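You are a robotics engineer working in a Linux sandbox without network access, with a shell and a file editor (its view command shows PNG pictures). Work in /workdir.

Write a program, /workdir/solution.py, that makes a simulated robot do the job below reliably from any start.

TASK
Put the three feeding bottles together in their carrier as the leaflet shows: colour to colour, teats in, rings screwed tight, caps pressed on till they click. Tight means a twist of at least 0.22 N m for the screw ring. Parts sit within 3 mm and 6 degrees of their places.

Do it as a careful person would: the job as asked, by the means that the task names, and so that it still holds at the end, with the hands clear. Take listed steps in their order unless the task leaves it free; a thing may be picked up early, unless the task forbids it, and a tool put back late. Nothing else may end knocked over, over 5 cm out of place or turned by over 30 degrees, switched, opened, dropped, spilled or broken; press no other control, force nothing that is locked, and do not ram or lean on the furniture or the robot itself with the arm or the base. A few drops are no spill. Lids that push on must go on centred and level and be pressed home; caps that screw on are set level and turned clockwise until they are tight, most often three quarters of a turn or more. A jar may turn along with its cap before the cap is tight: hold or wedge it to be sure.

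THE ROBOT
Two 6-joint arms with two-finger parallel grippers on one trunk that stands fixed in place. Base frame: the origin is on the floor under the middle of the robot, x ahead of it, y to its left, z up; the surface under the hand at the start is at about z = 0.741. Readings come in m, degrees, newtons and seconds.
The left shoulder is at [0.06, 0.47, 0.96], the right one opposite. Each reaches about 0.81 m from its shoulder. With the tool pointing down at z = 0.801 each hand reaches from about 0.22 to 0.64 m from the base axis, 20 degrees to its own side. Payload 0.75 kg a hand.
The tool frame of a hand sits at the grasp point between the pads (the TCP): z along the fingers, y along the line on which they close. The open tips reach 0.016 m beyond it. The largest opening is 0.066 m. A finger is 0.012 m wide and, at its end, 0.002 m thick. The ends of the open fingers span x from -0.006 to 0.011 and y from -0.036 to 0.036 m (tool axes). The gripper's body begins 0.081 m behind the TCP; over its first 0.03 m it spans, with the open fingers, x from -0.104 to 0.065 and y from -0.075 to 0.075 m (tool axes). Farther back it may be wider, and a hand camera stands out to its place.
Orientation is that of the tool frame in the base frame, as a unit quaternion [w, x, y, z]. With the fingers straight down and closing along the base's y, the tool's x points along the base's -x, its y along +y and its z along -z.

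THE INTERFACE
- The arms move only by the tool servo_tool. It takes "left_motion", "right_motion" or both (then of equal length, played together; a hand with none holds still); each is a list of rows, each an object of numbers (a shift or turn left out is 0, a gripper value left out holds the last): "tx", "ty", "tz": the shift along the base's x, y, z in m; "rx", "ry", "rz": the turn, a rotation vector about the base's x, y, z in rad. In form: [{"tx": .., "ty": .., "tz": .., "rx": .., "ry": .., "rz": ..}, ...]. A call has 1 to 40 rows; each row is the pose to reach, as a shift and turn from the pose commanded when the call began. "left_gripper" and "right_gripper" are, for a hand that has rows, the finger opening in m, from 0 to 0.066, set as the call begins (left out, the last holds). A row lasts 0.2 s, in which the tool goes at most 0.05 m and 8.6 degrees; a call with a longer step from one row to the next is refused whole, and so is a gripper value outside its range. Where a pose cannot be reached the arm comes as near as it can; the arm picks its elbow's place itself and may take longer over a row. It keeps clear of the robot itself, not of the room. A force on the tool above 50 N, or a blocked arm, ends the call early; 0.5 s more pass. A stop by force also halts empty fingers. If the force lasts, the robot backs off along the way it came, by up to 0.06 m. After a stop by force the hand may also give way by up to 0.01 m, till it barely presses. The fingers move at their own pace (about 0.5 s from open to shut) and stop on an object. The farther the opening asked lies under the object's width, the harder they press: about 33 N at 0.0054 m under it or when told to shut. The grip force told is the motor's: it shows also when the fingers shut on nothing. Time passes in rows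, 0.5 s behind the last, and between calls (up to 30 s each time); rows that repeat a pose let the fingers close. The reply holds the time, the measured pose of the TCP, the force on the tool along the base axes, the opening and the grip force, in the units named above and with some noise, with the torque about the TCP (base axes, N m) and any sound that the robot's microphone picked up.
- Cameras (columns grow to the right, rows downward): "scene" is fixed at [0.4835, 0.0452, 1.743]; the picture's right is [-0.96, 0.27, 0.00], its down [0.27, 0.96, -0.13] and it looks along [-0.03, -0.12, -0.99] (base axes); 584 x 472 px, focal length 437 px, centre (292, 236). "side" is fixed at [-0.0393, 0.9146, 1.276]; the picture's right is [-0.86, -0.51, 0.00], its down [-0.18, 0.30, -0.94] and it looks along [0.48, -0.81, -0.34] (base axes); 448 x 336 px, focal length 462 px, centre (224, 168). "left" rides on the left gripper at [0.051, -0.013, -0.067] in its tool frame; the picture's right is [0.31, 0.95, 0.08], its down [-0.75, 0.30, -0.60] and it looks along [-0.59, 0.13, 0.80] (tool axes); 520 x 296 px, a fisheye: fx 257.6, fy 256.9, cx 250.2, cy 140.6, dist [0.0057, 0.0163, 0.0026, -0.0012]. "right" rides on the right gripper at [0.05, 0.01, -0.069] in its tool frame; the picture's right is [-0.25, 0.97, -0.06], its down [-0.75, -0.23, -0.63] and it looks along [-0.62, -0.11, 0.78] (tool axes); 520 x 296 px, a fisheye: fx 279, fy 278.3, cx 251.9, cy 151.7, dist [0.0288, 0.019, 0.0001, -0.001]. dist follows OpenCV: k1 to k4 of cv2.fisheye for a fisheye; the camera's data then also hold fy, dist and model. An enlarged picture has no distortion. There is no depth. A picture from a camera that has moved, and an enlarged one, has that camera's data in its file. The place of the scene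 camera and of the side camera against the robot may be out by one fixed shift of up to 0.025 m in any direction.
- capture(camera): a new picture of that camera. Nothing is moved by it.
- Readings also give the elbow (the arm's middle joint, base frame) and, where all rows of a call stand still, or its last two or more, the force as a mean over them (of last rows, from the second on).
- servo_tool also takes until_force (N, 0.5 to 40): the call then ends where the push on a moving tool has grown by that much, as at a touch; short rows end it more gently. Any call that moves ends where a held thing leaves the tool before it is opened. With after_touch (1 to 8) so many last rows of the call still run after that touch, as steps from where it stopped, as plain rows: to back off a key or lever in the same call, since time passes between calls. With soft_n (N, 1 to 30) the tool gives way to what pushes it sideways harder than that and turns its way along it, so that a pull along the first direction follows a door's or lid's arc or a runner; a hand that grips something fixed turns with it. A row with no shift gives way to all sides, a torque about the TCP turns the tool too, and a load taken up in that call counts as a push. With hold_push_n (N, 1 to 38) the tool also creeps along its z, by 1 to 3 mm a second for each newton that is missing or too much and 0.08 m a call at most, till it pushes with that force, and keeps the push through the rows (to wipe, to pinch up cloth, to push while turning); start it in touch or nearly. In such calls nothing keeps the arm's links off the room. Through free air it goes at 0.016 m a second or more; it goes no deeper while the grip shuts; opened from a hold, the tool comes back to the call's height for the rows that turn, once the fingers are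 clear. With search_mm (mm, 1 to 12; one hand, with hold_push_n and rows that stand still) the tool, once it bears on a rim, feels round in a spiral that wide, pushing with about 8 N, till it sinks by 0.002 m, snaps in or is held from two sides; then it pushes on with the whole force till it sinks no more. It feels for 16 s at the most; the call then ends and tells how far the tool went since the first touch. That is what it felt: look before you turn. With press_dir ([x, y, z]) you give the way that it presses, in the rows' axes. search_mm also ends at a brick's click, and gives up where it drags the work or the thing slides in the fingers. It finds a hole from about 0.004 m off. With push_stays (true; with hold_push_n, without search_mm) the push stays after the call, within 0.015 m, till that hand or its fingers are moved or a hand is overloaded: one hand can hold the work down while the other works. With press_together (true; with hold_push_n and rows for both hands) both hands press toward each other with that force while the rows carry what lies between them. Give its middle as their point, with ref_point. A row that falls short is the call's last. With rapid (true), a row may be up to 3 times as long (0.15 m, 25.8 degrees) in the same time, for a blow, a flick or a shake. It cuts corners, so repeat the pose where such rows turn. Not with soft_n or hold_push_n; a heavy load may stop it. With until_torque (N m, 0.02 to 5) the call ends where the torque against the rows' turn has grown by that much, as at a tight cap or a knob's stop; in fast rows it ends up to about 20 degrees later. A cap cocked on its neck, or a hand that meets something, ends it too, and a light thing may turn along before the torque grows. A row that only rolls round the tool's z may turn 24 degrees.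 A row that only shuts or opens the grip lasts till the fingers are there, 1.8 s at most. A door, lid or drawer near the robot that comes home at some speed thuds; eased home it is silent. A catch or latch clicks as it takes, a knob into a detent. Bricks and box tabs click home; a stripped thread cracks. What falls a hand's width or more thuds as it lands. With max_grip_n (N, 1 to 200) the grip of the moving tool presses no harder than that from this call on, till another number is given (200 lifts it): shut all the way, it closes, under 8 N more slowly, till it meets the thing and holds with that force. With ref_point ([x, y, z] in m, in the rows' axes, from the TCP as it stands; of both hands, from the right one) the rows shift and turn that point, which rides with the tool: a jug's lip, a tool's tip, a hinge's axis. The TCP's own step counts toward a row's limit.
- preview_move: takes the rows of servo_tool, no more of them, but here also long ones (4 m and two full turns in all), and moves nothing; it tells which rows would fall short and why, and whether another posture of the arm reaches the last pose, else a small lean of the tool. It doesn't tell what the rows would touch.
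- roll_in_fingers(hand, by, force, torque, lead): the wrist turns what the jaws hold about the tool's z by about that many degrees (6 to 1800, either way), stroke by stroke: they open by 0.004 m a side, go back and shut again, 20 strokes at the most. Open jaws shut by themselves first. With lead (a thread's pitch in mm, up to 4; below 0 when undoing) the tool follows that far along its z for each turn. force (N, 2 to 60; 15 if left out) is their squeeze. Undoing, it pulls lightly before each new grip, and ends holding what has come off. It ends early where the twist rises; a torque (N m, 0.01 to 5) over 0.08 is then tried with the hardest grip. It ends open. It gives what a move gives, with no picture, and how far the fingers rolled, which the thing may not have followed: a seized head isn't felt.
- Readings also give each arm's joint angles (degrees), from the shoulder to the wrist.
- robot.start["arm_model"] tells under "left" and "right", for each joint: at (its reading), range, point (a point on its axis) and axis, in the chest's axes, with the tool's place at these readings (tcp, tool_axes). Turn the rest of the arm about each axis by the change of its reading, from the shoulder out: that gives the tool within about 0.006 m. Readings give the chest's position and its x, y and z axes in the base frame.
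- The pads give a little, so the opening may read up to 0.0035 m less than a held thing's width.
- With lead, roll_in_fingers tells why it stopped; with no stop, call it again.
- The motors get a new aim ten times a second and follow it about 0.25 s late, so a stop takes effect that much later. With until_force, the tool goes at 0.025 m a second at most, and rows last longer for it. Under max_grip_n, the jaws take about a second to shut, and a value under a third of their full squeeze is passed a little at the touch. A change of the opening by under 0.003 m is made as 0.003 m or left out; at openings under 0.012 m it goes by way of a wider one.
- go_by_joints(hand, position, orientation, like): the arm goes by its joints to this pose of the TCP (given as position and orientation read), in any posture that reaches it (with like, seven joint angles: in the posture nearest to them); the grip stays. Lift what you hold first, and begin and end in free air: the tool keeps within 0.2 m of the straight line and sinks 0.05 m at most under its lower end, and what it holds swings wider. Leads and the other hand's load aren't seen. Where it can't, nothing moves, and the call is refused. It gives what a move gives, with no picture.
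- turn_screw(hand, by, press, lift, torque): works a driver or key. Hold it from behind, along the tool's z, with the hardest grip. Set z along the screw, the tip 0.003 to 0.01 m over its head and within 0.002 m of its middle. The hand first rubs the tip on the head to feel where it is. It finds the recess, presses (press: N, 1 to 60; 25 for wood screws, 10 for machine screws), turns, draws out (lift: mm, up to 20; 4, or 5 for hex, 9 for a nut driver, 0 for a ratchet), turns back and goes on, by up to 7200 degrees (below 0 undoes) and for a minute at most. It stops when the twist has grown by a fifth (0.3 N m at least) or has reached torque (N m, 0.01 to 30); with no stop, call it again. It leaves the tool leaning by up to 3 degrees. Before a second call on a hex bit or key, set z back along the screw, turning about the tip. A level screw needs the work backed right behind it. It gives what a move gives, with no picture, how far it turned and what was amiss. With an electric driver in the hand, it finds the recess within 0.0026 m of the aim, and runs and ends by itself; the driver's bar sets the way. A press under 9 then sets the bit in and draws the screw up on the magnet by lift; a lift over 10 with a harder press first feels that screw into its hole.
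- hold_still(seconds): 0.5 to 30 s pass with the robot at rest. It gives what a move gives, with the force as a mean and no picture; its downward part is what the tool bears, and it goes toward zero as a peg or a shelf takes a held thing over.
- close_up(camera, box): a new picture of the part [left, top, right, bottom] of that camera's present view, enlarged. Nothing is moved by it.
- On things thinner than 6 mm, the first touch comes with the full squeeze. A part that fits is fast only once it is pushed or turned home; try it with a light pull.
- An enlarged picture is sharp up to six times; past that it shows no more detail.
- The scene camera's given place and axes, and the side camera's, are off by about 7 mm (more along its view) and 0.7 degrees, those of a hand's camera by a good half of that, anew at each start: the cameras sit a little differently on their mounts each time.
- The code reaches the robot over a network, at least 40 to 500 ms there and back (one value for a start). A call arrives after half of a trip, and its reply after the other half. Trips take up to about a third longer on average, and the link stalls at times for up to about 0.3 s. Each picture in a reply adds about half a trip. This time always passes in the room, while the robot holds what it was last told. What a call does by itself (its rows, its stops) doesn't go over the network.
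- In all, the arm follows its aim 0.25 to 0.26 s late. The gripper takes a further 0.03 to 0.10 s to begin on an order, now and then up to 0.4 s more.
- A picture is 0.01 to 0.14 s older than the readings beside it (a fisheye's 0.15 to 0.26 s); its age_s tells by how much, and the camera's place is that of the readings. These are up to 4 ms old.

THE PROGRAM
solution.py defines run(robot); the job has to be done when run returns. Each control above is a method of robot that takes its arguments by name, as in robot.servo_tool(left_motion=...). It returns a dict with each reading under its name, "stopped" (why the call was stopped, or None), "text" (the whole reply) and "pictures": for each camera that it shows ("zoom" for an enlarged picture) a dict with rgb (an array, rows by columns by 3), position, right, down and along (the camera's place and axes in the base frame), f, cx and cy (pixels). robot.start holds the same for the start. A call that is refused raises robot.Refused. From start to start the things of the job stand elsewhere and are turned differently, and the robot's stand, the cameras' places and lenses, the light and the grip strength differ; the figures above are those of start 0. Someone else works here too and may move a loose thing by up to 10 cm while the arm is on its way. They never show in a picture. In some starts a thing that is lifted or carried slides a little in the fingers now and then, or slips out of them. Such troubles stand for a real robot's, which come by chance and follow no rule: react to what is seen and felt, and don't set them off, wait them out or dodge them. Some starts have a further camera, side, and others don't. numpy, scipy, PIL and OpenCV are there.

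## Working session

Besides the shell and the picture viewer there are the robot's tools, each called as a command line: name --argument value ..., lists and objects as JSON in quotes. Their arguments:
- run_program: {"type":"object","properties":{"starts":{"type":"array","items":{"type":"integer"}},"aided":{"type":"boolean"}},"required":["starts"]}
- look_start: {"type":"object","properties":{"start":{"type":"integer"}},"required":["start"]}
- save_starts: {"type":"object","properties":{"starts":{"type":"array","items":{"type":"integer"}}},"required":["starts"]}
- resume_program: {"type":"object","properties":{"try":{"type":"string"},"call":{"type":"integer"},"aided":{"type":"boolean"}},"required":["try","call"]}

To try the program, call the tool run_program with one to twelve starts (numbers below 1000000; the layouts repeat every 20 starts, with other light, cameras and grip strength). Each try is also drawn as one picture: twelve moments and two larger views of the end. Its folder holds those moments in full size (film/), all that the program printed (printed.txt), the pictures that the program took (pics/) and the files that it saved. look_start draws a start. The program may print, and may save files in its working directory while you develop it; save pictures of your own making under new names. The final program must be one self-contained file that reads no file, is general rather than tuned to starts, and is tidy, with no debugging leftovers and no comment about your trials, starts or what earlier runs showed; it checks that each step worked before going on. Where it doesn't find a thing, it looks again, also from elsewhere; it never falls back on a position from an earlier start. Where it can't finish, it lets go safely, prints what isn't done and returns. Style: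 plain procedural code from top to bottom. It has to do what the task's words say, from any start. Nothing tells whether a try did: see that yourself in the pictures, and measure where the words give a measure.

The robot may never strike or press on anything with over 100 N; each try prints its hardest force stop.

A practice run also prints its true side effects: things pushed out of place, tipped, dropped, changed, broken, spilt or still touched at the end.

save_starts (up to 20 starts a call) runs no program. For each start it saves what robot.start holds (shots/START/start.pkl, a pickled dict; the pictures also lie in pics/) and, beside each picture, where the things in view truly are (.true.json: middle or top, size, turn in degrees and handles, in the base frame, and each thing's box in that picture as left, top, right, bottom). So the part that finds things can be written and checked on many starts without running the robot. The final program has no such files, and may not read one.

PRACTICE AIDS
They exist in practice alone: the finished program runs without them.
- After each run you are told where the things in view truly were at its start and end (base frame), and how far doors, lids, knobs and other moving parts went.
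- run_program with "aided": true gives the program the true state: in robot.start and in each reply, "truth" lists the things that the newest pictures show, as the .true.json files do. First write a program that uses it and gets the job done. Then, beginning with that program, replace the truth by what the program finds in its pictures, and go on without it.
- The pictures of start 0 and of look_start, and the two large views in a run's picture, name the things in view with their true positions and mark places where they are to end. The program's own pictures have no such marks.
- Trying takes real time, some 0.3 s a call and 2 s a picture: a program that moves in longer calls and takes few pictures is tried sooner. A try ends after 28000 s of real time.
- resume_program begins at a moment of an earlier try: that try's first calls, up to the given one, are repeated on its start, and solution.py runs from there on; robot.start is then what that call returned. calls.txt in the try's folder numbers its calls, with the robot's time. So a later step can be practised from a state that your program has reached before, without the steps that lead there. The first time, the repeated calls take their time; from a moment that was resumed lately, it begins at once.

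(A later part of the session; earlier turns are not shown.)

```bash
cd /workdir && cat src/p5*.py src/p6*.py
```

```text
# ---------------------------------------------------------------- calibration

ARM_DOUBTS = np.r_[np.array([1, 1, 1, 2.5, 2.5, 2.5]) * DEG, np.array([6, 6, 10]) * MM,
                   np.repeat([0.3 * MM, 0.25 * DEG], 3)]
SCENE_DOUBTS = np.repeat([15 * MM, 0.6 * DEG], 3)
SLACK_DOUBTS = np.repeat([0.4 * MM, 0.12 * DEG], 3)


def camera_flow(job, view, frame):
    """How a view's camera shifts and turns, in a frame, with each of the job's errors and with its own slack."""
    columns = []
    for errors in (job.errors, view.slack):
        for index in range(len(errors)):
            errors[index] += 1e-5
            columns.append(inv(frame) @ camera_pose(job, view) @ inv(view.pose) @ frame)
            errors[index] -= 1e-5
    return untwist(np.array(columns)).T / 1e-5


def note_sightings(job, view, reach):
    lines = outlines(job, view, job.things, 60)
    for line in lines:
        find_edges(job, view, line, reach)
    view.sightings = [line for line in lines if line.support > 0.3 and line.share > 0.25]


def adjust(job, views):
    """Least squares over all views for the errors of arms and cameras, the things' places and their size."""
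    first_thing = len(job.errors) + 6 * len(views)
    doubts = np.r_[ARM_DOUBTS, ARM_DOUBTS, SCENE_DOUBTS, np.tile(SLACK_DOUBTS, len(views)),
                   np.full(3 * len(job.things) + 1, 0.1)]
    for leeway in (12, 6, 3, 2):
        values = np.concatenate([job.errors, *(view.slack for view in views), np.zeros(3 * len(job.things) + 1)])
        matrix, pull = np.diag(doubts ** -2), -values / doubts ** 2
        for number, view in enumerate(views):
            for line in view.sightings:
                links = np.zeros((7, len(doubts)))
                links[:6, np.r_[:len(job.errors), len(job.errors) + 6 * number + np.arange(6)]] = -view.flow
                column = first_thing + 3 * job.things.index(line.thing)
                links[:2, column:column + 2] = np.eye(2)
                links[:6, column + 2] = np.r_[np.cross(line.thing.pose[:3, 3], Z), Z] * line.thing.shape.angular
                links[6, -1] = 1
                spots = pixels(view, np.multiply.outer([job.size + 1e-5, job.size], line.points), line.thing.pose)
                flow = np.c_[edge_flow(job, view, line, np.eye(4)), dot(spots[0] - spots[1], line.inward) / 1e-5]
                misses, weights = edge_misses(job, view, line, leeway)
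                matrix += links.T @ (flow.T * weights @ flow) @ links
                pull += links.T @ (flow.T * weights @ misses)
        job.covariance = inv(matrix)
        change, slacks, places, (growth,) = np.split(job.covariance @ pull, [len(job.errors), first_thing, -1])
        job.errors += change
        job.size += growth
        for view, slack in zip(views, slacks.reshape(-1, 6)):
            view.slack += slack
            view.pose = camera_pose(job, view)
        for thing, (x, y, angle) in zip(job.things, places.reshape(-1, 3)):
            thing.pose = shift([x, y, 0]) @ thing.pose @ turn(Z, angle)


def mount_camera(job, view):
    """Corrects where a hand's camera sits by where it shows the fingertips; tells whether it found them."""
    tips = fingers(job, view.pose @ inv(view.arm.mount), view.gap, "fingertip")
    expected = tips[0].pose
    lines = fit(job, view, tips, view.pose, np.diag([3 * MM, 3 * MM, 6 * MM, 0.3 * DEG, 0.3 * DEG, 0.3 * DEG]))
    print('<%.2f>' % min(line.support for line in lines), end='')  #D
    found = sum(line.support > 0.75 for line in lines) == 2
    if found:
        view.arm.mount = view.arm.mount @ inv(view.pose) @ expected @ inv(tips[0].pose) @ view.pose
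    return found


def register(job, view):
    """Lines a hand's view up with all the things, within what is still in doubt; tells whether that worked."""
    frame = view.pose = camera_pose(job, view)
    count = len(job.errors)
    flow = (camera_flow(job, view, frame) - camera_flow(job, job.views[0], frame))[:, :count]
    spread = np.linalg.cholesky(flow @ job.covariance[:count, :count] @ flow.T + np.diag(3 * SLACK_DOUBTS) ** 2)
    places = [thing.pose for thing in job.things]
    lines = fit(job, view, job.things, frame, spread)
    view.slack = untwist(inv(frame) @ places[0] @ inv(job.things[0].pose) @ frame)
    set_poses(job.things, places)
    view.pose = camera_pose(job, view)
    view.flow = camera_flow(job, view, np.eye(4))
    note_sightings(job, view, 4)
    print('[%d/%d %.0f]' % (len(view.sightings), sum(line.share > 0.25 for line in lines), norm(view.slack[:3] + np.cross(view.slack[3:], .2 * Z)) * 1000), end='')  #D
    return len(view.sightings) >= max(3, 0.6 * sum(line.share > 0.25 for line in lines))


# ---------------------------------------------------------------- room to move

HAND_BOXES = np.array([[[-104, -75, -112], [66, 75, -81]], [[-135, -75, -260], [66, 75, -112]]]) * MM
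HAND_POINTS = np.vstack([np.column_stack(grid(*map(np.linspace, *box, (8, 7, 2)))) for box in HAND_BOXES])
CAMERA_RADIUS = 17 * MM
STAND_EDGE = np.array([0.185, 0, 0.82])
TRAY_RIM = 11 * MM
LEAFLET_SLOPE = 1.45
ELBOW_ROOM = 20 * MM


def leaflet_points(job):
    """Points of the leaflet, which slopes up and away from its foot."""
    cells, eye, origin = CELLS[::3, ::3][job.table.leaflet[::3, ::3]], job.overview.pose[:3, 3], job.carrier.home[:3, 3]
    if len(cells) < 20:
        return np.zeros((0, 3))
    distances = norm(cells - origin, axis=1)
    foot = cells[distances < distances.min() + 0.03].mean(0)
    away = (foot - origin) / norm(foot - origin)
    behind = (cells - origin) @ away - distances.min() + 0.01
    along = LEAFLET_SLOPE * behind / (eye[2] - LEAFLET_SLOPE * (eye - cells) @ away)
    points = cells + along[:, None] * (eye - cells)
    return points[(behind > 0) & (norm(points - foot, axis=1) < 0.42)]


def furniture_points(job):
    rims = CELLS[job.table.trays & ~smoothed(job.table.trays, cv2.MORPH_ERODE, 2 * CELL)]
    return np.vstack([rims, leaflet_points(job)])


def skin_points(job, things):
    return np.vstack([np.zeros((0, 3)), *(apply(thing.pose, job.size * thing.shape.skin) for thing in things)])


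def headroom(arm, points, floor):
    """How far each set of points is clear of a floor at this height, and of the stand that bears the arms."""
    beyond = points - (ROUGH_BASE + arm.errors[6:9] + STAND_EDGE)
    return np.minimum(points[..., 2] - floor, np.maximum(beyond[..., 0], beyond[..., 2]) - 10 * MM).min(-1)


def hand_things(job, arm, gap):
    """The fingers and what they hold, in the tool's frame."""
    return fingers(job, np.eye(4), gap) + ([make_thing(arm.held.kind, "white", arm.hold)] if arm.held else [])


def crowding(job, arm, tools, gap, touching=None):
    """For each tool pose, how badly the hand and what it holds lack room: 0 with room enough, 1 in touch.
    The fingers and what they hold may touch the things named, and then also the table."""
    others = [thing for thing in job.things if thing is not arm.held and thing not in (touching or [])]
    points = np.vstack([job.furniture, skin_points(job, others)])
    middle = tools[:, :3, 3].mean(0)
    near = norm(points - middle, axis=1) < norm(tools[:, :3, 3] - middle, axis=1).max() + 0.24
    points = apply(inv(tools), np.vstack([points[near], middle - Z])).astype(np.float32)
    everything = np.concatenate([points, apply(inv(tools), skin_points(job, touching or []))], 1)
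    camera = camera_in_tool(arm)[:3, 3]
    rooms = [norm(everything - camera, axis=-1).min(1) - CAMERA_RADIUS,
             headroom(arm, apply(tools, camera[None]), TRAY_FLOOR) - CAMERA_RADIUS,
             headroom(arm, apply(tools, HAND_POINTS), TRAY_FLOOR),
             *(np.maximum(low - everything, everything - high).max(-1).min(1) for low, high in HAND_BOXES)]
    for thing in hand_things(job, arm, gap):
        rooms += [distance_to_thing(job, thing, points).min(1),
                  headroom(arm, apply(tools, skin_points(job, [thing])), TRAY_RIM if touching is None else -ELBOW_ROOM)]
    return (np.maximum(1 - np.array(rooms) / ELBOW_ROOM, 0) ** 3).sum(0)


def within_reach(arm, pose):
    """The pose, drawn in toward the shoulder as far as it takes to reach it."""
    inward = -turn(Z, bearing(pose[:3, 3] - arm.shoulder))[:3, 0]
    poses = shift(np.outer(np.arange(0, 0.3, 4 * MM), inward)) @ pose
    return poses[np.argmax(strain(arm, poses) < 0.9)]


def best_of(job, arm, tools, costs, gap, touching=None, count=60):
    """The most promising tool poses, best first, with their costs raised by their strain and their lack of room."""
    rolls = joints_for(arm, tools)[:, 5]
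    costs = costs + strain(arm, tools) + 0.03 * abs(rolls - joints_now(job, arm)[5]) + (abs(rolls) > 160 * DEG)
    chosen = np.argsort(costs)[:count]
    costs = costs[chosen] + 4 * crowding(job, arm, tools[chosen], gap, touching)
    return tools[chosen[np.argsort(costs)]], np.sort(costs)


def travel(job, arm, goal, gap=None):
    """Takes the hand to the goal, over whatever stands in the way; an empty hand takes on the gap."""
    gap = None if arm.held else gap
    ends = tool_now(job, arm), goal
    best = Record(cost=np.inf)
    for height in np.arange(min(end[2, 3] for end in ends), 0.34, 0.03):
        route = [within_reach(arm, raised(end, height - end[2, 3])) for end in ends if height > end[2, 3]] + [goal]
        path = path_through(arm, [ends[0], *route], 0.02)
        lengths = norm(np.diff(np.vstack([ends[0][:3, 3], path[:, :3, 3]]), axis=0), axis=1) + 3 * MM
        lack = lengths @ crowding(job, arm, path, max(gap or 0, gap_now(job, arm)))
        if 20 * lack + lengths.sum() < best.cost:
            best = Record(cost=20 * lack + lengths.sum(), route=route, lack=lack)
        if lengths.sum() >= best.cost:
            break
    if best.lack > 0.004: print('      travel lack %.3f' % best.lack)  #D
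    go(job, arm, best.route, 0.03 if arm.held else 0.04, gap=gap)


def sight_share(job, arm, tools, thing, gap):
    """For each tool pose, how much of a thing the hand's camera sees."""
    points = skin_points(job, [thing])
    points = points[::len(points) // 30]
    lens = Record(**{**vars(arm.last_view), "pose": camera_in_tool(arm)})
    local = apply(inv(tools), points)
    rays = unit(lens.pose[:3, 3] - local)
    others = [other for other in job.things if other not in (thing, arm.held, job.carrier, *stack_under(job, thing))]
    seen = (in_picture(lens, pixels(lens, local)).ravel()
            & unblocked(job, np.vstack(local), np.vstack(rays), hand_things(job, arm, gap))
            & unblocked(job, np.tile(points, (len(tools), 1)), np.vstack(rays @ inv(tools[:, :3, :3])), others))
    return seen.reshape(len(tools), -1).mean(1)


def viewpoint(job, arm, anchor, thing, gap):
    """A pose a little back from the anchor, with room enough, from which the hand's camera sees most of a thing."""
    *offsets, tilts = grid([-0.03, 0, 0.025, 0.05, 0.09, 0.14], [0, -0.04, 0.04], [-0.03, -0.055, -0.085],
                           np.array([0, 20, 40]) * DEG)
    offsets = np.column_stack(offsets)
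    tools = anchor @ turn(Y, tilts) @ shift(offsets)
    costs = (4 * norm(offsets * [1.5, 1.5, 1], axis=1) + 0.5 * tilts
             + 3 * np.maximum(0.95 - sight_share(job, arm, tools, thing, gap), 0) ** 1.5)
    return best_of(job, arm, tools, costs, gap)[0][0]


# ---------------------------------------------------------------- where to grip and where to work

POCKET_FLOOR = 8 * MM
# What a part is set on, and how far up that it comes to rest.
SEATS = {"teat": ("bottle", 90.3 * MM), "ring": ("bottle", 93.5 * MM), "cap": ("ring", 17 * MM)}
ALL_ROUND = turn(Z, np.arange(0, 360, 15) * DEG)
QUARTERS = ALL_ROUND[::6]
TILTS = np.array([0, 8, 16, 23, 29, 35, 42, 52, 62, -16, -29, -45, -60]) * DEG
CARRIER_WALLS = np.vstack([shift(np.column_stack(grid([-113, -39, 39, 113], 0, 22)) * MM) @ QUARTERS[1],
                           shift(np.column_stack(grid([-78, 0, 78], [-35.5, 35.5], 22)) * MM)])
GRIPS = {
    "carrier": Record(sites=np.vstack(CARRIER_WALLS @ QUARTERS[::2, None]), spins=QUARTERS[:1],
                      opening=0.045, force=200, least=0.006, width=0.024, soft=False),
    "bottle": Record(sites=raised(ALL_ROUND, 89 * MM), spins=QUARTERS,
                     opening=0.060, force=200, least=0.028, width=0.040, soft=False),
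    "teat": Record(sites=raised(ALL_ROUND, 33 * MM), spins=ALL_ROUND,
                   opening=0.035, force=9, least=0.003, width=0.0112, soft=True),
    "ring": Record(sites=raised(ALL_ROUND, 9.5 * MM), spins=ALL_ROUND,
                   opening=0.066, force=200, least=0.038, width=0.051, soft=False),
    "cap": Record(sites=raised(ALL_ROUND, 12 * MM), spins=ALL_ROUND,
                  opening=0.066, force=15, least=0.036, width=0.049, soft=True),
}


def part_of(job, kind, pocket):
    return next(part for part in job.parts if (part.kind, part.pocket) == (kind, pocket))


def scaled(job, poses):
    return shift((job.size - 1) * poses[..., :3, 3]) @ poses


def seat_of(job, part):
    """The pose in which a part is to be let go."""
    if part.kind == "bottle":
        place = (COLOURS.index(part.pocket) - 1) * POCKET_PITCH * MM * X + POCKET_FLOOR * Z
        return job.carrier.pose @ shift(job.size * place)
    kind, height = SEATS[part.kind]
    return part_of(job, kind, part.pocket).pose @ shift(job.size * height * Z)


def gripping(sites, tilts):
    """The tool poses that grip at sites, closing along their y, tilted about it from straight down their z."""
    return sites @ turn(Y, np.pi - tilts) @ shift(-PAD)


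def reach_cost(arm, points, tilts):
    """How awkward it is for an arm to get to points with the best of these outward tilts."""
    sites = shift(points) @ turn(Z, bearing(points - arm.shoulder))
    return np.min([strain(arm, gripping(sites, tilt)) + tilt ** 2 for tilt in tilts], axis=0)


def nearest_arm(job, thing):
    return min(job.arms, key=lambda arm: norm((thing.pose[:3, 3] - arm.shoulder)[:2]))


def plan_grasp(job, thing, target, arms):
    """The arm and the tool pose that take a thing most easily and can also set it down at the target."""
    grip = GRIPS[thing.kind]
    sites, tilts = grid(range(len(grip.sites)), TILTS)
    holds = gripping(scaled(job, grip.sites)[sites], tilts)
    plans = []
    for arm in arms:
        placings = raised(target, 0.04) @ grip.spins[:, None] @ holds
        rolls = joints_for(arm, placings)[..., 5] - joints_for(arm, thing.pose @ holds)[:, 5]
        later = (strain(arm, placings) + 9 * (abs(rolls) > np.pi)).min(0)
        if thing is job.carrier:
            later += 4 * crowding(job, arm, target @ holds, grip.opening, [thing])
        lifted = strain(arm, raised(thing.pose, 0.06) @ holds)
        costs = tilts ** 2 + 8 * norm(grip.sites[sites, :2, 3], axis=1) + np.minimum(later, 9) + np.minimum(lifted, 2) / 2
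        tools, costs = best_of(job, arm, thing.pose @ holds, costs, grip.opening, [thing, *stack_under(job, thing)])
        plans.append(Record(arm=arm, tool=tools[0], cost=costs[0]))
    plan = min(plans, key=lambda plan: plan.cost)
    print('   grasp', plan.arm.side, 'cost %.2f tilt %.0f strain %.2f crowd %.2f' % (plan.cost, 180 - lean(plan.tool) / DEG, strain(plan.arm, plan.tool), crowding(job, plan.arm, plan.tool[None], grip.opening, [thing])[0]), (joints_for(plan.arm, plan.tool) / DEG).round())  #D
    if plan.cost > 9:
        raise Setback(f"no hand can get at the {thing.colour} {thing.kind}")
    return plan.arm, plan.tool


def stack_under(job, part):
    """The other parts that are aboard in the same pocket."""
    return [other for other in job.things if other.aboard and other.pocket == part.pocket and other is not part]


def work_cost(job, poses):
    """For each pose of the carrier, how awkward the work that is left would be there."""
    tops = apply(poses, job.size * (np.outer([-1, 0, 1], POCKET_PITCH * MM * X) + 0.16 * Z))
    bringers = [arm for arm in job.arms if any(nearest_arm(job, part) is arm for part in job.parts if not part.aboard)]
    costs = [reach_cost(arm, tops, TILTS[:4]) for arm in bringers]
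    costs.append(np.min([reach_cost(arm, tops, [0]) for arm in job.arms if arm.mounted], axis=0))
    return np.max(costs, axis=(0, 2))


def slide_way(job):
    """The poses through which the carrier slides, past the trays, to a bare spot where the work is easy."""
    carrier = job.carrier
    under = distance_to_thing(job, carrier, CELLS + 0.01 * Z) < 0.03
    free = (job.table.bare | under) & ~job.table.trays & (CELLS[..., 0] > STAND_EDGE[0] + 0.025)
    free = smoothed(free, cv2.MORPH_ERODE, 0.03)
    depths = CELL * cv2.distanceTransform((~free).astype(np.uint8), cv2.DIST_L2, 3)
    offsets = CELLS[::3, ::3][free[::3, ::3]] - carrier.pose[:3, 3]
    places, angles = grid(np.flatnonzero(norm(offsets, axis=1) < 0.45), np.arange(-90, 91, 15) * DEG)
    costs = (work_cost(job, shift(offsets[places]) @ carrier.pose @ turn(Z, angles))
             + 0.5 * norm(offsets[places], axis=1) + 0.1 * abs(angles))
    chosen = np.argsort(costs)[:800]
    shares = np.linspace(0, 1, 13)[1:, None]
    ways = shift(shares[..., None] * offsets[places[chosen]]) @ carrier.pose @ turn(Z, shares ** 2 * angles[chosen])
    intrusions = at_cells(depths, apply(ways, job.size * carrier.shape.skin[::4])).max(-1)
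    best = np.argmin(costs[chosen] + 10 * intrusions.max(0) + 40 * intrusions[-1])
    print('   slide', offsets[places[chosen[best]]][:2] * 1000, round(angles[chosen[best]] / DEG), 'work %.2f' % work_cost(job, ways[-1:, best])[0], 'overlap', (intrusions[:, best] * 1000).round())  #D
    return ways[:, best]
```

```bash
cd /workdir && cat src/p7*.py src/p9*.py
```

```text
# ---------------------------------------------------------------- finding everything

PARKINGS = np.array([55, 88, 0]) * DEG
# Looks over the table with a hand: share of the way from the parts to the carrier, tilt out and aside, roll, range.
OVERLOOKS = ((0.3, 0, 0, 0, 0.22), (0.6, 0, 0, -100, 0.22), (0.6, -15, 20, -30, 0.22), (0.3, 30, 0, 0, 0.22),
             (0.3, 15, -20, 40, 0.24), (0.6, 0, 0, 110, 0.22), (0.6, 30, 20, -20, 0.28), (0.3, 0, -20, -60, 0.3))


def park(job, arm, angle=PARKINGS[0]):
    """Draws the hand back to beside its shoulder."""
    inward = turn(Z, -np.sign(arm.shoulder[1]) * angle)
    pose = shift(ROUGH_BASE + arm.shoulder) @ inward @ shift([0.17, 0, 0.03]) @ turn(Y, np.pi)
    if norm((tool_now(job, arm) - pose)[:3, 3]) > 0.05:
        travel(job, arm, pose)


def make_way_for(job, arm):
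    park(job, job.arms[arm.side == "left"])


def overlooks(job, arm, things):
    """Views of the hand's camera from all sides over these things and the carrier."""
    make_way_for(job, arm)
    halves = np.array_split([thing.pose[:3, 3] * [1, 1, 0] for thing in things], min(2, len(things)))
    for number, (share, tilt, aside, roll, distance) in enumerate(OVERLOOKS):
        aim = (1 - share) * halves[number * len(halves) // len(OVERLOOKS)].mean(0) + share * job.carrier.pose[:3, 3]
        attitude = (turn(Z, bearing(aim - arm.shoulder)) @ turn(X, aside * DEG) @ turn(Y, np.pi - tilt * DEG)
                    @ turn(Z, roll * DEG))
        ahead = apply(arm.mount, np.outer(np.arange(distance, 1, 0.01), [0, -0.25, 1]))
        tools = shift(aim + 0.02 * Z) @ attitude @ shift(-ahead)
        travel(job, arm, within_reach(arm, tools[np.argmax(tools[:, 2, 3] > 0.17)]))
        view = hand_view(job, arm)
        cells = CELLS[(norm(CELLS - aim, axis=-1) < 0.25) & ~job.table.leaflet]
        view.cells = cells[in_picture(view, pixels(view, cells))]
        yield view


def looks_around(job):
    """Sets of views to search in: the scene camera's with the arms parked one way or another, then the hands'."""
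    for angle in PARKINGS:
        for arm in job.arms:
            park(job, arm, angle)
        yield scene_views(job)
    for arm in job.arms:
        known = [thing for thing in missing(job) if thing.pose is not None] or job.things
        if arm.mounted and not arm.held:
            yield from ([view] for view in overlooks(job, arm, known))


def guess_size(job, views):
    """A first measure of how large the things are, against their shapes."""
    for kind, doubt in (("ring", 0.05), ("carrier", 0.02)):
        found = search(job, views, missing(job, kind), STANDING[kind], doubt)
        job.size *= np.mean([probe.larger for probe in found] or [1])
    job.things = []


def cargo(job):
    return [part for part in job.parts if part.aboard]


def align_carrier(job, view):
    return refit(job, view, [job.carrier, *cargo(job)], job.carrier.pose,
                 [4, 4, 0, 0, 0, 2], [15, 15, 0, 0, 0, 10])


def find_carrier(job, views):
    """Finds the carrier where it was, or else anywhere; the parts aboard go with it."""
    before = job.carrier.pose
    if before is not None:
        view = min(views, key=lambda view: off_centre(view, before[None, :3, 3]))
        if align_carrier(job, view) > SURE_SUPPORT:
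            job.things += [job.carrier, *cargo(job)]
            return
    before = job.carrier.pose
    if search(job, views, [job.carrier], STANDING["carrier"]):
        for part in cargo(job):
            part.pose = job.carrier.pose @ inv(before) @ part.pose
        job.things += cargo(job)


def survey(job):
    """Finds anew everything that isn't in a hand."""
    if resumed(job): return  #D
    known = job.things
    for number, views in enumerate(looks_around(job)):
        if number == 0:
            job.things = [arm.held for arm in job.arms if arm.held]
        if not known:
            job.views += views
            if number == 0:
                guess_size(job, views)
        if missing(job, "carrier"):
            find_carrier(job, views)
        for kind in ("ring", "teat", "bottle", "cap"):
            if missing(job, kind):
                search(job, views, missing(job, kind), STANDING[kind])
        print(' missing', [(t.kind, t.colour) for t in missing(job)])  #D
        if not missing(job):
            break
    if missing(job, "carrier"):
        raise Setback("the carrier is nowhere to be seen")
    if job.carrier.home is None:
        job.carrier.home = job.carrier.pose
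    job.furniture = furniture_points(job)


def calibrate(job):
    """Measures where the scene camera and each arm that has work to do truly stand, by looking at the things."""
    for view in job.views:
        view.flow = camera_flow(job, view, np.eye(4))
        note_sightings(job, view, 3)
    adjust(job, job.views)
    for arm in job.arms:
        own = [part for part in job.parts if part in job.things and nearest_arm(job, part) is arm]
        for view in overlooks(job, arm, own) if own else ():
            arm.mounted = arm.mounted or mount_camera(job, view)
            if register(job, view):
                job.views.append(view)
                adjust(job, job.views)
        if own and not (arm.mounted and sum(view.arm is arm for view in job.views) >= 4):
            raise Setback(f"the {arm.side} hand's pictures don't match the scene camera's")
    for reach in (3, 2):
        for view in job.views:
            note_sightings(job, view, reach)
        adjust(job, job.views)
    job.overview.pose = camera_pose(job, job.overview)
    job.table = map_table(job.overview)
    job.furniture = furniture_points(job)
    job.calibrated = True
    note_calibration(job)  #D


# ---------------------------------------------------------------- the job

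MOST_SETBACKS = 16


def make_job(robot):
    job = Record(robot=robot, reading=robot.start, chance=np.random.default_rng(0), sounds="",
                 arms=[make_arm(robot.start, side) for side in ("left", "right")],
                 errors=np.zeros(36), size=1.0, views=[], calibrated=False, things=[], furniture=np.zeros((0, 3)),
                 carrier=make_thing("carrier", "white", None),
                 parts=[make_thing(kind, PLAIN.get(kind, colour), None, colour)
                        for kind, colour in product(("bottle", "teat", "ring", "cap"), COLOURS)])
    job.arms[0].errors, job.arms[1].errors, job.scene_errors = np.split(job.errors, [15, 30])
    return job


def fit_part(job, part):
    """Puts one part on its place and makes it fast."""
    if part not in job.things:
        raise Setback(f"the {name_of(part)} is nowhere to be seen")
    if not (part.aboard and sits_right(job, upright_arm(job, part), part)):
        arm = holder_of(job, part) or pick_up(job, part)
        put_on(job, arm, part)
        if not sits_right(job, arm, part):
            raise Setback(f"the {name_of(part)} sits askew")
    part.pose = screwed_down(job, part)
    if part.kind == "ring" and not is_tight(part):
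        screw_tight(job, part)
    if part.kind == "cap":
        press_home(job, part)
    part.done, job.sounds = True, ""


def work(job):
    """Finds the things and does what is left to do, in the leaflet's order."""
    survey(job)
    if not job.calibrated:
        calibrate(job)
    for part in job.parts:
        if not part.done:
            note_step(job, name_of(part))  #D
            bring_carrier_near(job)
            fit_part(job, part)


def back_off(job):
    """Takes the hands out of touch; a hand keeps a thing only if its fingers still show that it is there."""
    for arm in job.arms:
        if arm.held and gap_now(job, arm) < GRIPS[arm.held.kind].least:
            job.things.remove(arm.held)
            arm.held = None
        if arm.held is job.carrier:
            arm.held = None
        tool = tool_now(job, arm)
        if tool[2, 3] < 0.2:
            relax(job, arm)
            if not arm.held:
                set_gap(job, arm, min(gap_now(job, arm) + 0.02, 0.066))
            move(job, arm, [within_reach(arm, raised(tool, 0.04))], 2 * CREEP)


def let_go(job):
    """Puts down what the hands still hold, and takes them clear."""
    for arm in job.arms:
        try:
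            if arm.held:
                set_down(job, arm, arm.held.home)
            park(job, arm)
        except (Setback, job.robot.Refused) as setback:
            print(f"While clearing the {arm.side} hand: {setback}")


def run(robot):
    job = make_job(robot)
    job = resume(job)  #D
    for _ in range(MOST_SETBACKS):
        try:
            work(job)
            break
        except (Setback, robot.Refused) as setback:
            print(f"Setback: {setback}")
            if note_setback(job): break  #D
            back_off(job)
    let_go(job)
    undone = [name_of(part) for part in job.parts if not part.done]
    print("Not done: " + ", ".join(undone) if undone else "All three bottles are put together.")
```

```bash
cd /workdir && cat src/p8*.py
```

```text
# ---------------------------------------------------------------- picking and placing

CREEP = 7 * MM
# Heights over its place from which a thing is lowered, and at which it is looked at once more.
ENTRIES = {"bottle": (62, 38), "teat": (40, 16), "ring": (52, 16), "cap": (44, 16)}


def name_of(thing):
    return f"{thing.pocket} {thing.kind}" if thing.pocket else thing.kind


def descend(job, arm, goal):
    """Lowers the tool in short steps, each of which also works off most of the sideways miss that the joints'
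    friction leaves, for as long as the tool follows. Returns how far above the goal it ends."""
    way = (tool_now(job, arm) - goal)[2, 3]
    if way > 22 * MM or arm.lagging[1] <= 0:
        go(job, arm, [raised(goal, min(10 * MM, 0.6 * way))], CREEP)
    ordered = (tool_now(job, arm) - goal)[2, 3]
    while True:
        miss = ((tool_now(job, arm) - goal) @ (arm.hold if arm.held else shift(PAD)))[:3, 3]
        note_step_down(job, arm, miss)  #D
        drop = min(5 * MM, miss[2], ordered + 3 * MM, ordered + 7 * MM - miss[2])
        if drop < 1 * MM:
            print()  #D
            return miss[2]
        ordered -= drop
        if servo(job, arm, [np.r_[np.clip(-0.7 * miss[:2], -1.5 * MM, 1.5 * MM), -drop, 0, 0, 0]])["stopped"]:
            raise Setback(f"the {arm.side} arm was stopped: {job.reading['stopped']}")


def close_on(job, arm, thing):
    grip = GRIPS[thing.kind]
    set_gap(job, arm, 0, grip.force)
    print('      gap %.1f force %.0f' % (gap_now(job, arm) * 1000, job.reading[arm.side + '_grip_force']))  #D
    if not grip.least < gap_now(job, arm) < grip.width + 5 * MM:
        raise Setback(f"the fingers shut to {gap_now(job, arm) / MM:.0f} mm at the {name_of(thing)}")


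def take_hold(job, thing, target):
    """Grips a thing in such a way that it can be brought to the target; returns the arm that holds it."""
    arm, tool = plan_grasp(job, thing, target, [arm for arm in job.arms if arm.mounted])
    opening = GRIPS[thing.kind].opening
    make_way_for(job, arm)
    travel(job, arm, viewpoint(job, arm, tool @ shift(-0.025 * Z), thing, opening), opening)
    hold = inv(tool) @ thing.pose
    if refit(job, hand_view(job, arm), [thing], shift(middle_of(job, thing)),
             [3, 3, 0, 0, 0, 5 * thing.shape.angular]) < FAIR_SUPPORT + 0.1:
        raise Setback(f"the {name_of(thing)} isn't where it was")
    tool = thing.pose @ inv(hold)
    go(job, arm, [tool @ shift(-0.045 * Z), tool @ shift(-0.022 * Z)], 2 * CREEP)
    go(job, arm, [tool], CREEP)
    note_move(job, arm, tool)  #D
    if norm((tool_now(job, arm) - tool)[:3, 3]) > 7 * MM:
        raise Setback(f"the {arm.side} hand stopped short of the {name_of(thing)}")
    close_on(job, arm, thing)
    arm.held, arm.hold = thing, inv(tool_now(job, arm)) @ thing.pose
    arm.hold[1, 3] = hold[1, 3]
    return arm


def pick_up(job, part):
    arm = take_hold(job, part, seat_of(job, part))
    rise = ENTRIES[part.kind][0] * MM if part.aboard else 0.03
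    part.home, part.aboard = part.home if part.aboard else part.pose, False
    go(job, arm, [raised(tool_now(job, arm), rise)], 2 * CREEP)
    return arm


def release(job, arm):
    relax(job, arm)
    opening, arm.held = GRIPS[arm.held.kind].opening, None
    set_gap(job, arm, opening)
    go(job, arm, [tool_now(job, arm) @ shift(-0.04 * Z)], 2 * CREEP)


def look_at_hold(job, arm):
    """Sees how the held thing sits in the fingers, which squeeze it if it is soft; returns the view."""
    view, tool, thing = hand_view(job, arm), tool_now(job, arm), arm.held
    grip = GRIPS[thing.kind]
    if gap_now(job, arm) < grip.least:
        raise Setback(f"the {name_of(thing)} has left the fingers")
    squeeze = min((gap_now(job, arm) + 0.5 * MM) / (job.size * grip.width), 1) if grip.soft else 1
    squeezed = inv(arm.hold) @ np.diag([1, squeeze, 1, 1]) @ arm.hold
    thing.pose = tool @ arm.hold @ squeezed
    between_pads = tool @ shift(PAD) @ turn(Y, np.arctan2(arm.hold[0, 2], arm.hold[2, 2]))
    support = refit(job, view, [thing], between_pads, [1.5, 0.7, 1.5, 2, 5, 0.7], [5, 1, 5, 4, 20, 8])
    thing.pose = thing.pose @ inv(squeezed)
    if support < FAIR_SUPPORT:
        raise Setback(f"the {name_of(thing)} doesn't sit in the fingers as it should")
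    arm.hold = inv(tool) @ thing.pose
    return view


def look_at_seat(job, view, part):
    """Fits the carrier, and then what stands in the part's pocket, as far as the view shows them."""
    if shows(job, view, job.carrier) and align_carrier(job, view) < FAIR_SUPPORT:
        raise Setback("the carrier isn't where it was")
    stack = [other for other in cargo(job) if other.pocket == part.pocket]
    if any(shows(job, view, other) for other in stack):
        if refit(job, view, stack, stack[0].pose, [1, 1, 0.7, 0.4, 0.4, 0]) < 0.7 * FAIR_SUPPORT:
            raise Setback(f"the {name_of(stack[-1])} isn't where it was")


def placing_pose(job, arm, target, touching):
    """The easiest tool pose that has the held thing at the target."""
    grip = GRIPS[arm.held.kind]
    tools = target @ grip.spins @ inv(arm.hold)
    tools, costs = best_of(job, arm, tools, np.minimum(strain(arm, raised(tools, 0.05)), 2), grip.opening, touching)
    print('   place cost %.2f' % costs[0], (joints_for(arm, tools[0]) / DEG).round())  #D
    if costs[0] > 9:
        raise Setback(f"the {name_of(arm.held)} can't be set down as it is held")
    return tools[0]


def set_down(job, arm, target):
    """Sets the held thing down on the table or a tray."""
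    thing, tool = arm.held, placing_pose(job, arm, target, [])
    travel(job, arm, raised(tool, 0.04))
    descend(job, arm, raised(tool, -1 * MM))
    release(job, arm)
    thing.pose = raised(thing.pose, (target - thing.pose)[2, 3])


def lower_to_seat(job, arm, part):
    """Lowers the held part, guided by a look from afar and one from close by; tells whether it came right down."""
    entry, near = np.array(ENTRIES[part.kind]) * MM
    under = [job.carrier, *stack_under(job, part)]
    tool = placing_pose(job, arm, seat_of(job, part), under)
    spin = inv(seat_of(job, part)) @ tool @ arm.hold

    def over(height):
        return raised(seat_of(job, part), height) @ spin @ inv(arm.hold)

    travel(job, arm, viewpoint(job, arm, over(entry - 0.03), under[-1], gap_now(job, arm)))
    look_at_seat(job, look_at_hold(job, arm), part)
    travel(job, arm, over(entry))
    descend(job, arm, over(near))
    look_at_seat(job, look_at_hold(job, arm), part)
    if part.kind != "bottle" or descend(job, arm, over(near / 2)) < 4 * MM:
        descend(job, arm, over(-1 * MM))
    look_at_hold(job, arm)
    miss = inv(seat_of(job, part)) @ part.pose
    print('      down', (miss[:3, 3] * 1000).round(1), 'lean %.1f' % (lean(miss) / DEG))  #D
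    if miss[2, 3] < 2.2 * MM and lean(miss) < 3.5 * DEG:
        return True
    go(job, arm, [raised(tool_now(job, arm), entry - miss[2, 3])], CREEP)
    return False


def put_on(job, arm, part):
    """Sets the held part into its pocket or on its bottle."""
    make_way_for(job, arm)
    look_at_hold(job, arm)
    if not any(lower_to_seat(job, arm, part) for _ in range(3)):
        raise Setback(f"the {name_of(part)} doesn't go down to its place")
    release(job, arm)
    part.aboard, part.pose = True, seat_of(job, part)


def sits_right(job, arm, part):
    """Looks whether a part that is aboard sits centred, level and far enough down."""
    make_way_for(job, arm)
    tool = tool_now(job, arm)
    top = point_of(job, part, part.shape.height)
    if norm(tool[:3, 3] - top) > 0.08:
        tool = upright_over(arm, top, 0)
    travel(job, arm, viewpoint(job, arm, shift(top - tool[:3, 3]) @ tool @ shift(-PAD), part, 0.066), 0.066)
    view = hand_view(job, arm)
    if shows(job, view, job.carrier) and align_carrier(job, view) < 0.7 * FAIR_SUPPORT:
        raise Setback("the carrier isn't where it was")
    if refit(job, view, [part], shift(middle_of(job, part)),
             [2, 2, 2, 3, 3, 2], [3, 3, 3, 8, 8, 3], [5, 5, 5, 15, 15, 5]) < FAIR_SUPPORT:
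        part.aboard = False
        raise Setback(f"the {name_of(part)} isn't on its place")
    miss = inv(seat_of(job, part)) @ part.pose
    print('      miss', (miss[:3, 3] * 1000).round(1), 'lean %.1f' % (lean(miss) / DEG))  #D
    return norm(miss[:2, 3]) < 3.5 * MM and miss[2, 3] < 3 * MM and lean(miss) < 6 * DEG


def bring_carrier_near(job):
    """Slides the carrier, if need be, to where the hands can work on all three pockets. It is too heavy to lift."""
    carrier = job.carrier
    if work_cost(job, carrier.pose[None])[0] < 0.7 or cargo(job):
        return
    for arm in job.arms:
        if arm.held:
            set_down(job, arm, arm.held.home)
    way = slide_way(job)
    arm = take_hold(job, carrier, way[-1])
    for stretch in np.split(way, 3):
        go(job, arm, stretch @ inv(arm.hold), 2 * CREEP)
        note_move(job, arm, stretch[-1] @ inv(arm.hold), true_of(job, carrier))  #D
    release(job, arm)
    travel(job, arm, viewpoint(job, arm, tool_now(job, arm), carrier, gap_now(job, arm)))
    if refit(job, hand_view(job, arm), [carrier], carrier.pose, [6, 6, 0, 0, 0, 6]) < SURE_SUPPORT:
        raise Setback("the carrier hasn't followed the hand")
    if work_cost(job, carrier.pose[None])[0] > 0.7:
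        raise Setback("the carrier is still hard to reach")


def holder_of(job, thing):
    return next((arm for arm in job.arms if arm.held is thing), None)


# ---------------------------------------------------------------- screwing and pressing

ROLL_LIMIT = 166 * DEG
THREAD_PITCH = 3 * MM
LEAST_TURN = 270 * DEG
# Twists as the wrist reads them, which is about 0.04 N m more than the ring gets.
SNUG_TWIST, SURE_TWIST, TIGHT_TWIST = 0.16, 0.3, 0.38


def upright_over(arm, point, roll):
    """The tool straight down, with its fingertips round a point and its last joint at this roll."""
    tool = shift(point + PAD[2] * Z) @ turn(Y, np.pi)
    return tool @ turn(Z, roll - joints_for(arm, tool)[5])


def upright_arm(job, part):
    """The arm that comes straight down on a part most easily; one that is there already is preferred."""
    top = point_of(job, part, 0.06)
    return min((arm for arm in job.arms if arm.mounted),
               key=lambda arm: reach_cost(arm, top, [0]) + 0.5 * norm(tool_now(job, arm)[:3, 3] - top))


def bear_down(job, arm, axis, push, by=0.0):
    """Pushes down along a vertical axis while turning clockwise by an angle; returns how far the hand has turned."""
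    roll = joints_now(job, arm)[5]
    by = min(by, ROLL_LIMIT - roll)
    height = tool_now(job, arm)[2, 3] - PAD[2] - THREAD_PITCH * by / (360 * DEG)
    go(job, arm, [upright_over(arm, np.r_[axis[:2], height], roll + by)], push=push)
    note_move(job, arm, upright_over(arm, axis, joints_now(job, arm)[5]), 'push %d roll %.0f' % (push, joints_now(job, arm)[5] / DEG))  #D
    return joints_now(job, arm)[5] - roll


def is_tight(ring):
    """Whether the last two readings of the twist are well beyond what is asked, or many of them surely so."""
    return sum(ring.twists[-2:]) > 2 * TIGHT_TWIST or sum(ring.twists[-8:]) > 8 * SURE_TWIST


def screwed_down(job, ring):
    """Where a ring sits after the turns that it has had."""
    return raised(seat_of(job, ring), -THREAD_PITCH * min(ring.turned / (360 * DEG), 2.5))


def turn_ring(job, arm, ring, axis):
    """One stroke with the gripped ring. As the twist grows the steps shorten, and the hand bears down harder
    so that the carrier doesn't turn along."""
    gap = gap_now(job, arm)
    while joints_now(job, arm)[5] < ROLL_LIMIT - 5 * DEG and not is_tight(ring):
        push = 7 + 3 * sum(twist > SNUG_TWIST for twist in ring.twists[-7:])
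        step = np.clip(110 * (SURE_TWIST - ring.twists[-1]), 2.5, 30) * DEG
        ring.turned += bear_down(job, arm, axis, push, step)
        ring.twists.append(job.reading[arm.side + "_torque"][2])
        ring.pose = screwed_down(job, ring)
        if norm(tool_now(job, arm)[:3, 3] - PAD[2] * Z - axis) > 7 * MM or gap_now(job, arm) < gap - 2.5 * MM:
            break


def screw_tight(job, ring):
    """Screws a ring down, stroke by stroke, until the twist shows that it is tight."""
    arm = upright_arm(job, ring)
    make_way_for(job, arm)
    travel(job, arm, upright_over(arm, point_of(job, ring, 0.055), -ROLL_LIMIT), 0.066)
    for _ in range(6):
        look_at_seat(job, hand_view(job, arm), ring)
        axis = point_of(job, ring, 8 * MM)
        if descend(job, arm, upright_over(arm, axis, -ROLL_LIMIT)) > 4 * MM:
            raise Setback(f"the fingers don't get down round the {name_of(ring)}")
        close_on(job, arm, ring)
        turn_ring(job, arm, ring, axis)
        relax(job, arm)
        set_gap(job, arm, 0.066)
        print('      turned %.0f' % (ring.turned / DEG), true_of(job, ring))  #D
        if is_tight(ring):
            break
        go(job, arm, [upright_over(arm, axis + 10 * MM * Z, -ROLL_LIMIT)])
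    go(job, arm, [raised(tool_now(job, arm), 0.045)], 2 * CREEP)
    if not is_tight(ring) or ring.turned < LEAST_TURN or not sits_right(job, arm, ring):
        raise Setback(f"the {name_of(ring)} isn't screwed home after {ring.turned / DEG:.0f} degrees")
    ring.pose = screwed_down(job, ring)


def press_home(job, cap):
    """Presses on a cap's top with the fingertips, harder and harder, until it clicks."""
    arm = upright_arm(job, cap)
    make_way_for(job, arm)
    roll = joints_now(job, arm)[5]
    travel(job, arm, upright_over(arm, point_of(job, cap, cap.shape.height + 0.025), roll), 0.066)
    look_at_seat(job, hand_view(job, arm), cap)
    axis = point_of(job, cap, cap.shape.height) - PAD[0] * tool_now(job, arm)[:3, 0]
    set_gap(job, arm, 0.013)
    descend(job, arm, upright_over(arm, axis + 2 * MM * Z, roll))
    for push in range(6, 42, 5):
        bear_down(job, arm, axis, push)
        if clicked(job):
            break
    relax(job, arm)
    go(job, arm, [raised(tool_now(job, arm), 0.02)], 2 * CREEP)
    if not clicked(job) or not sits_right(job, arm, cap):
        raise Setback(f"the {name_of(cap)} hasn't clicked home")


def clicked(job):
    return "snap" in job.sounds or "click" in job.sounds
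```

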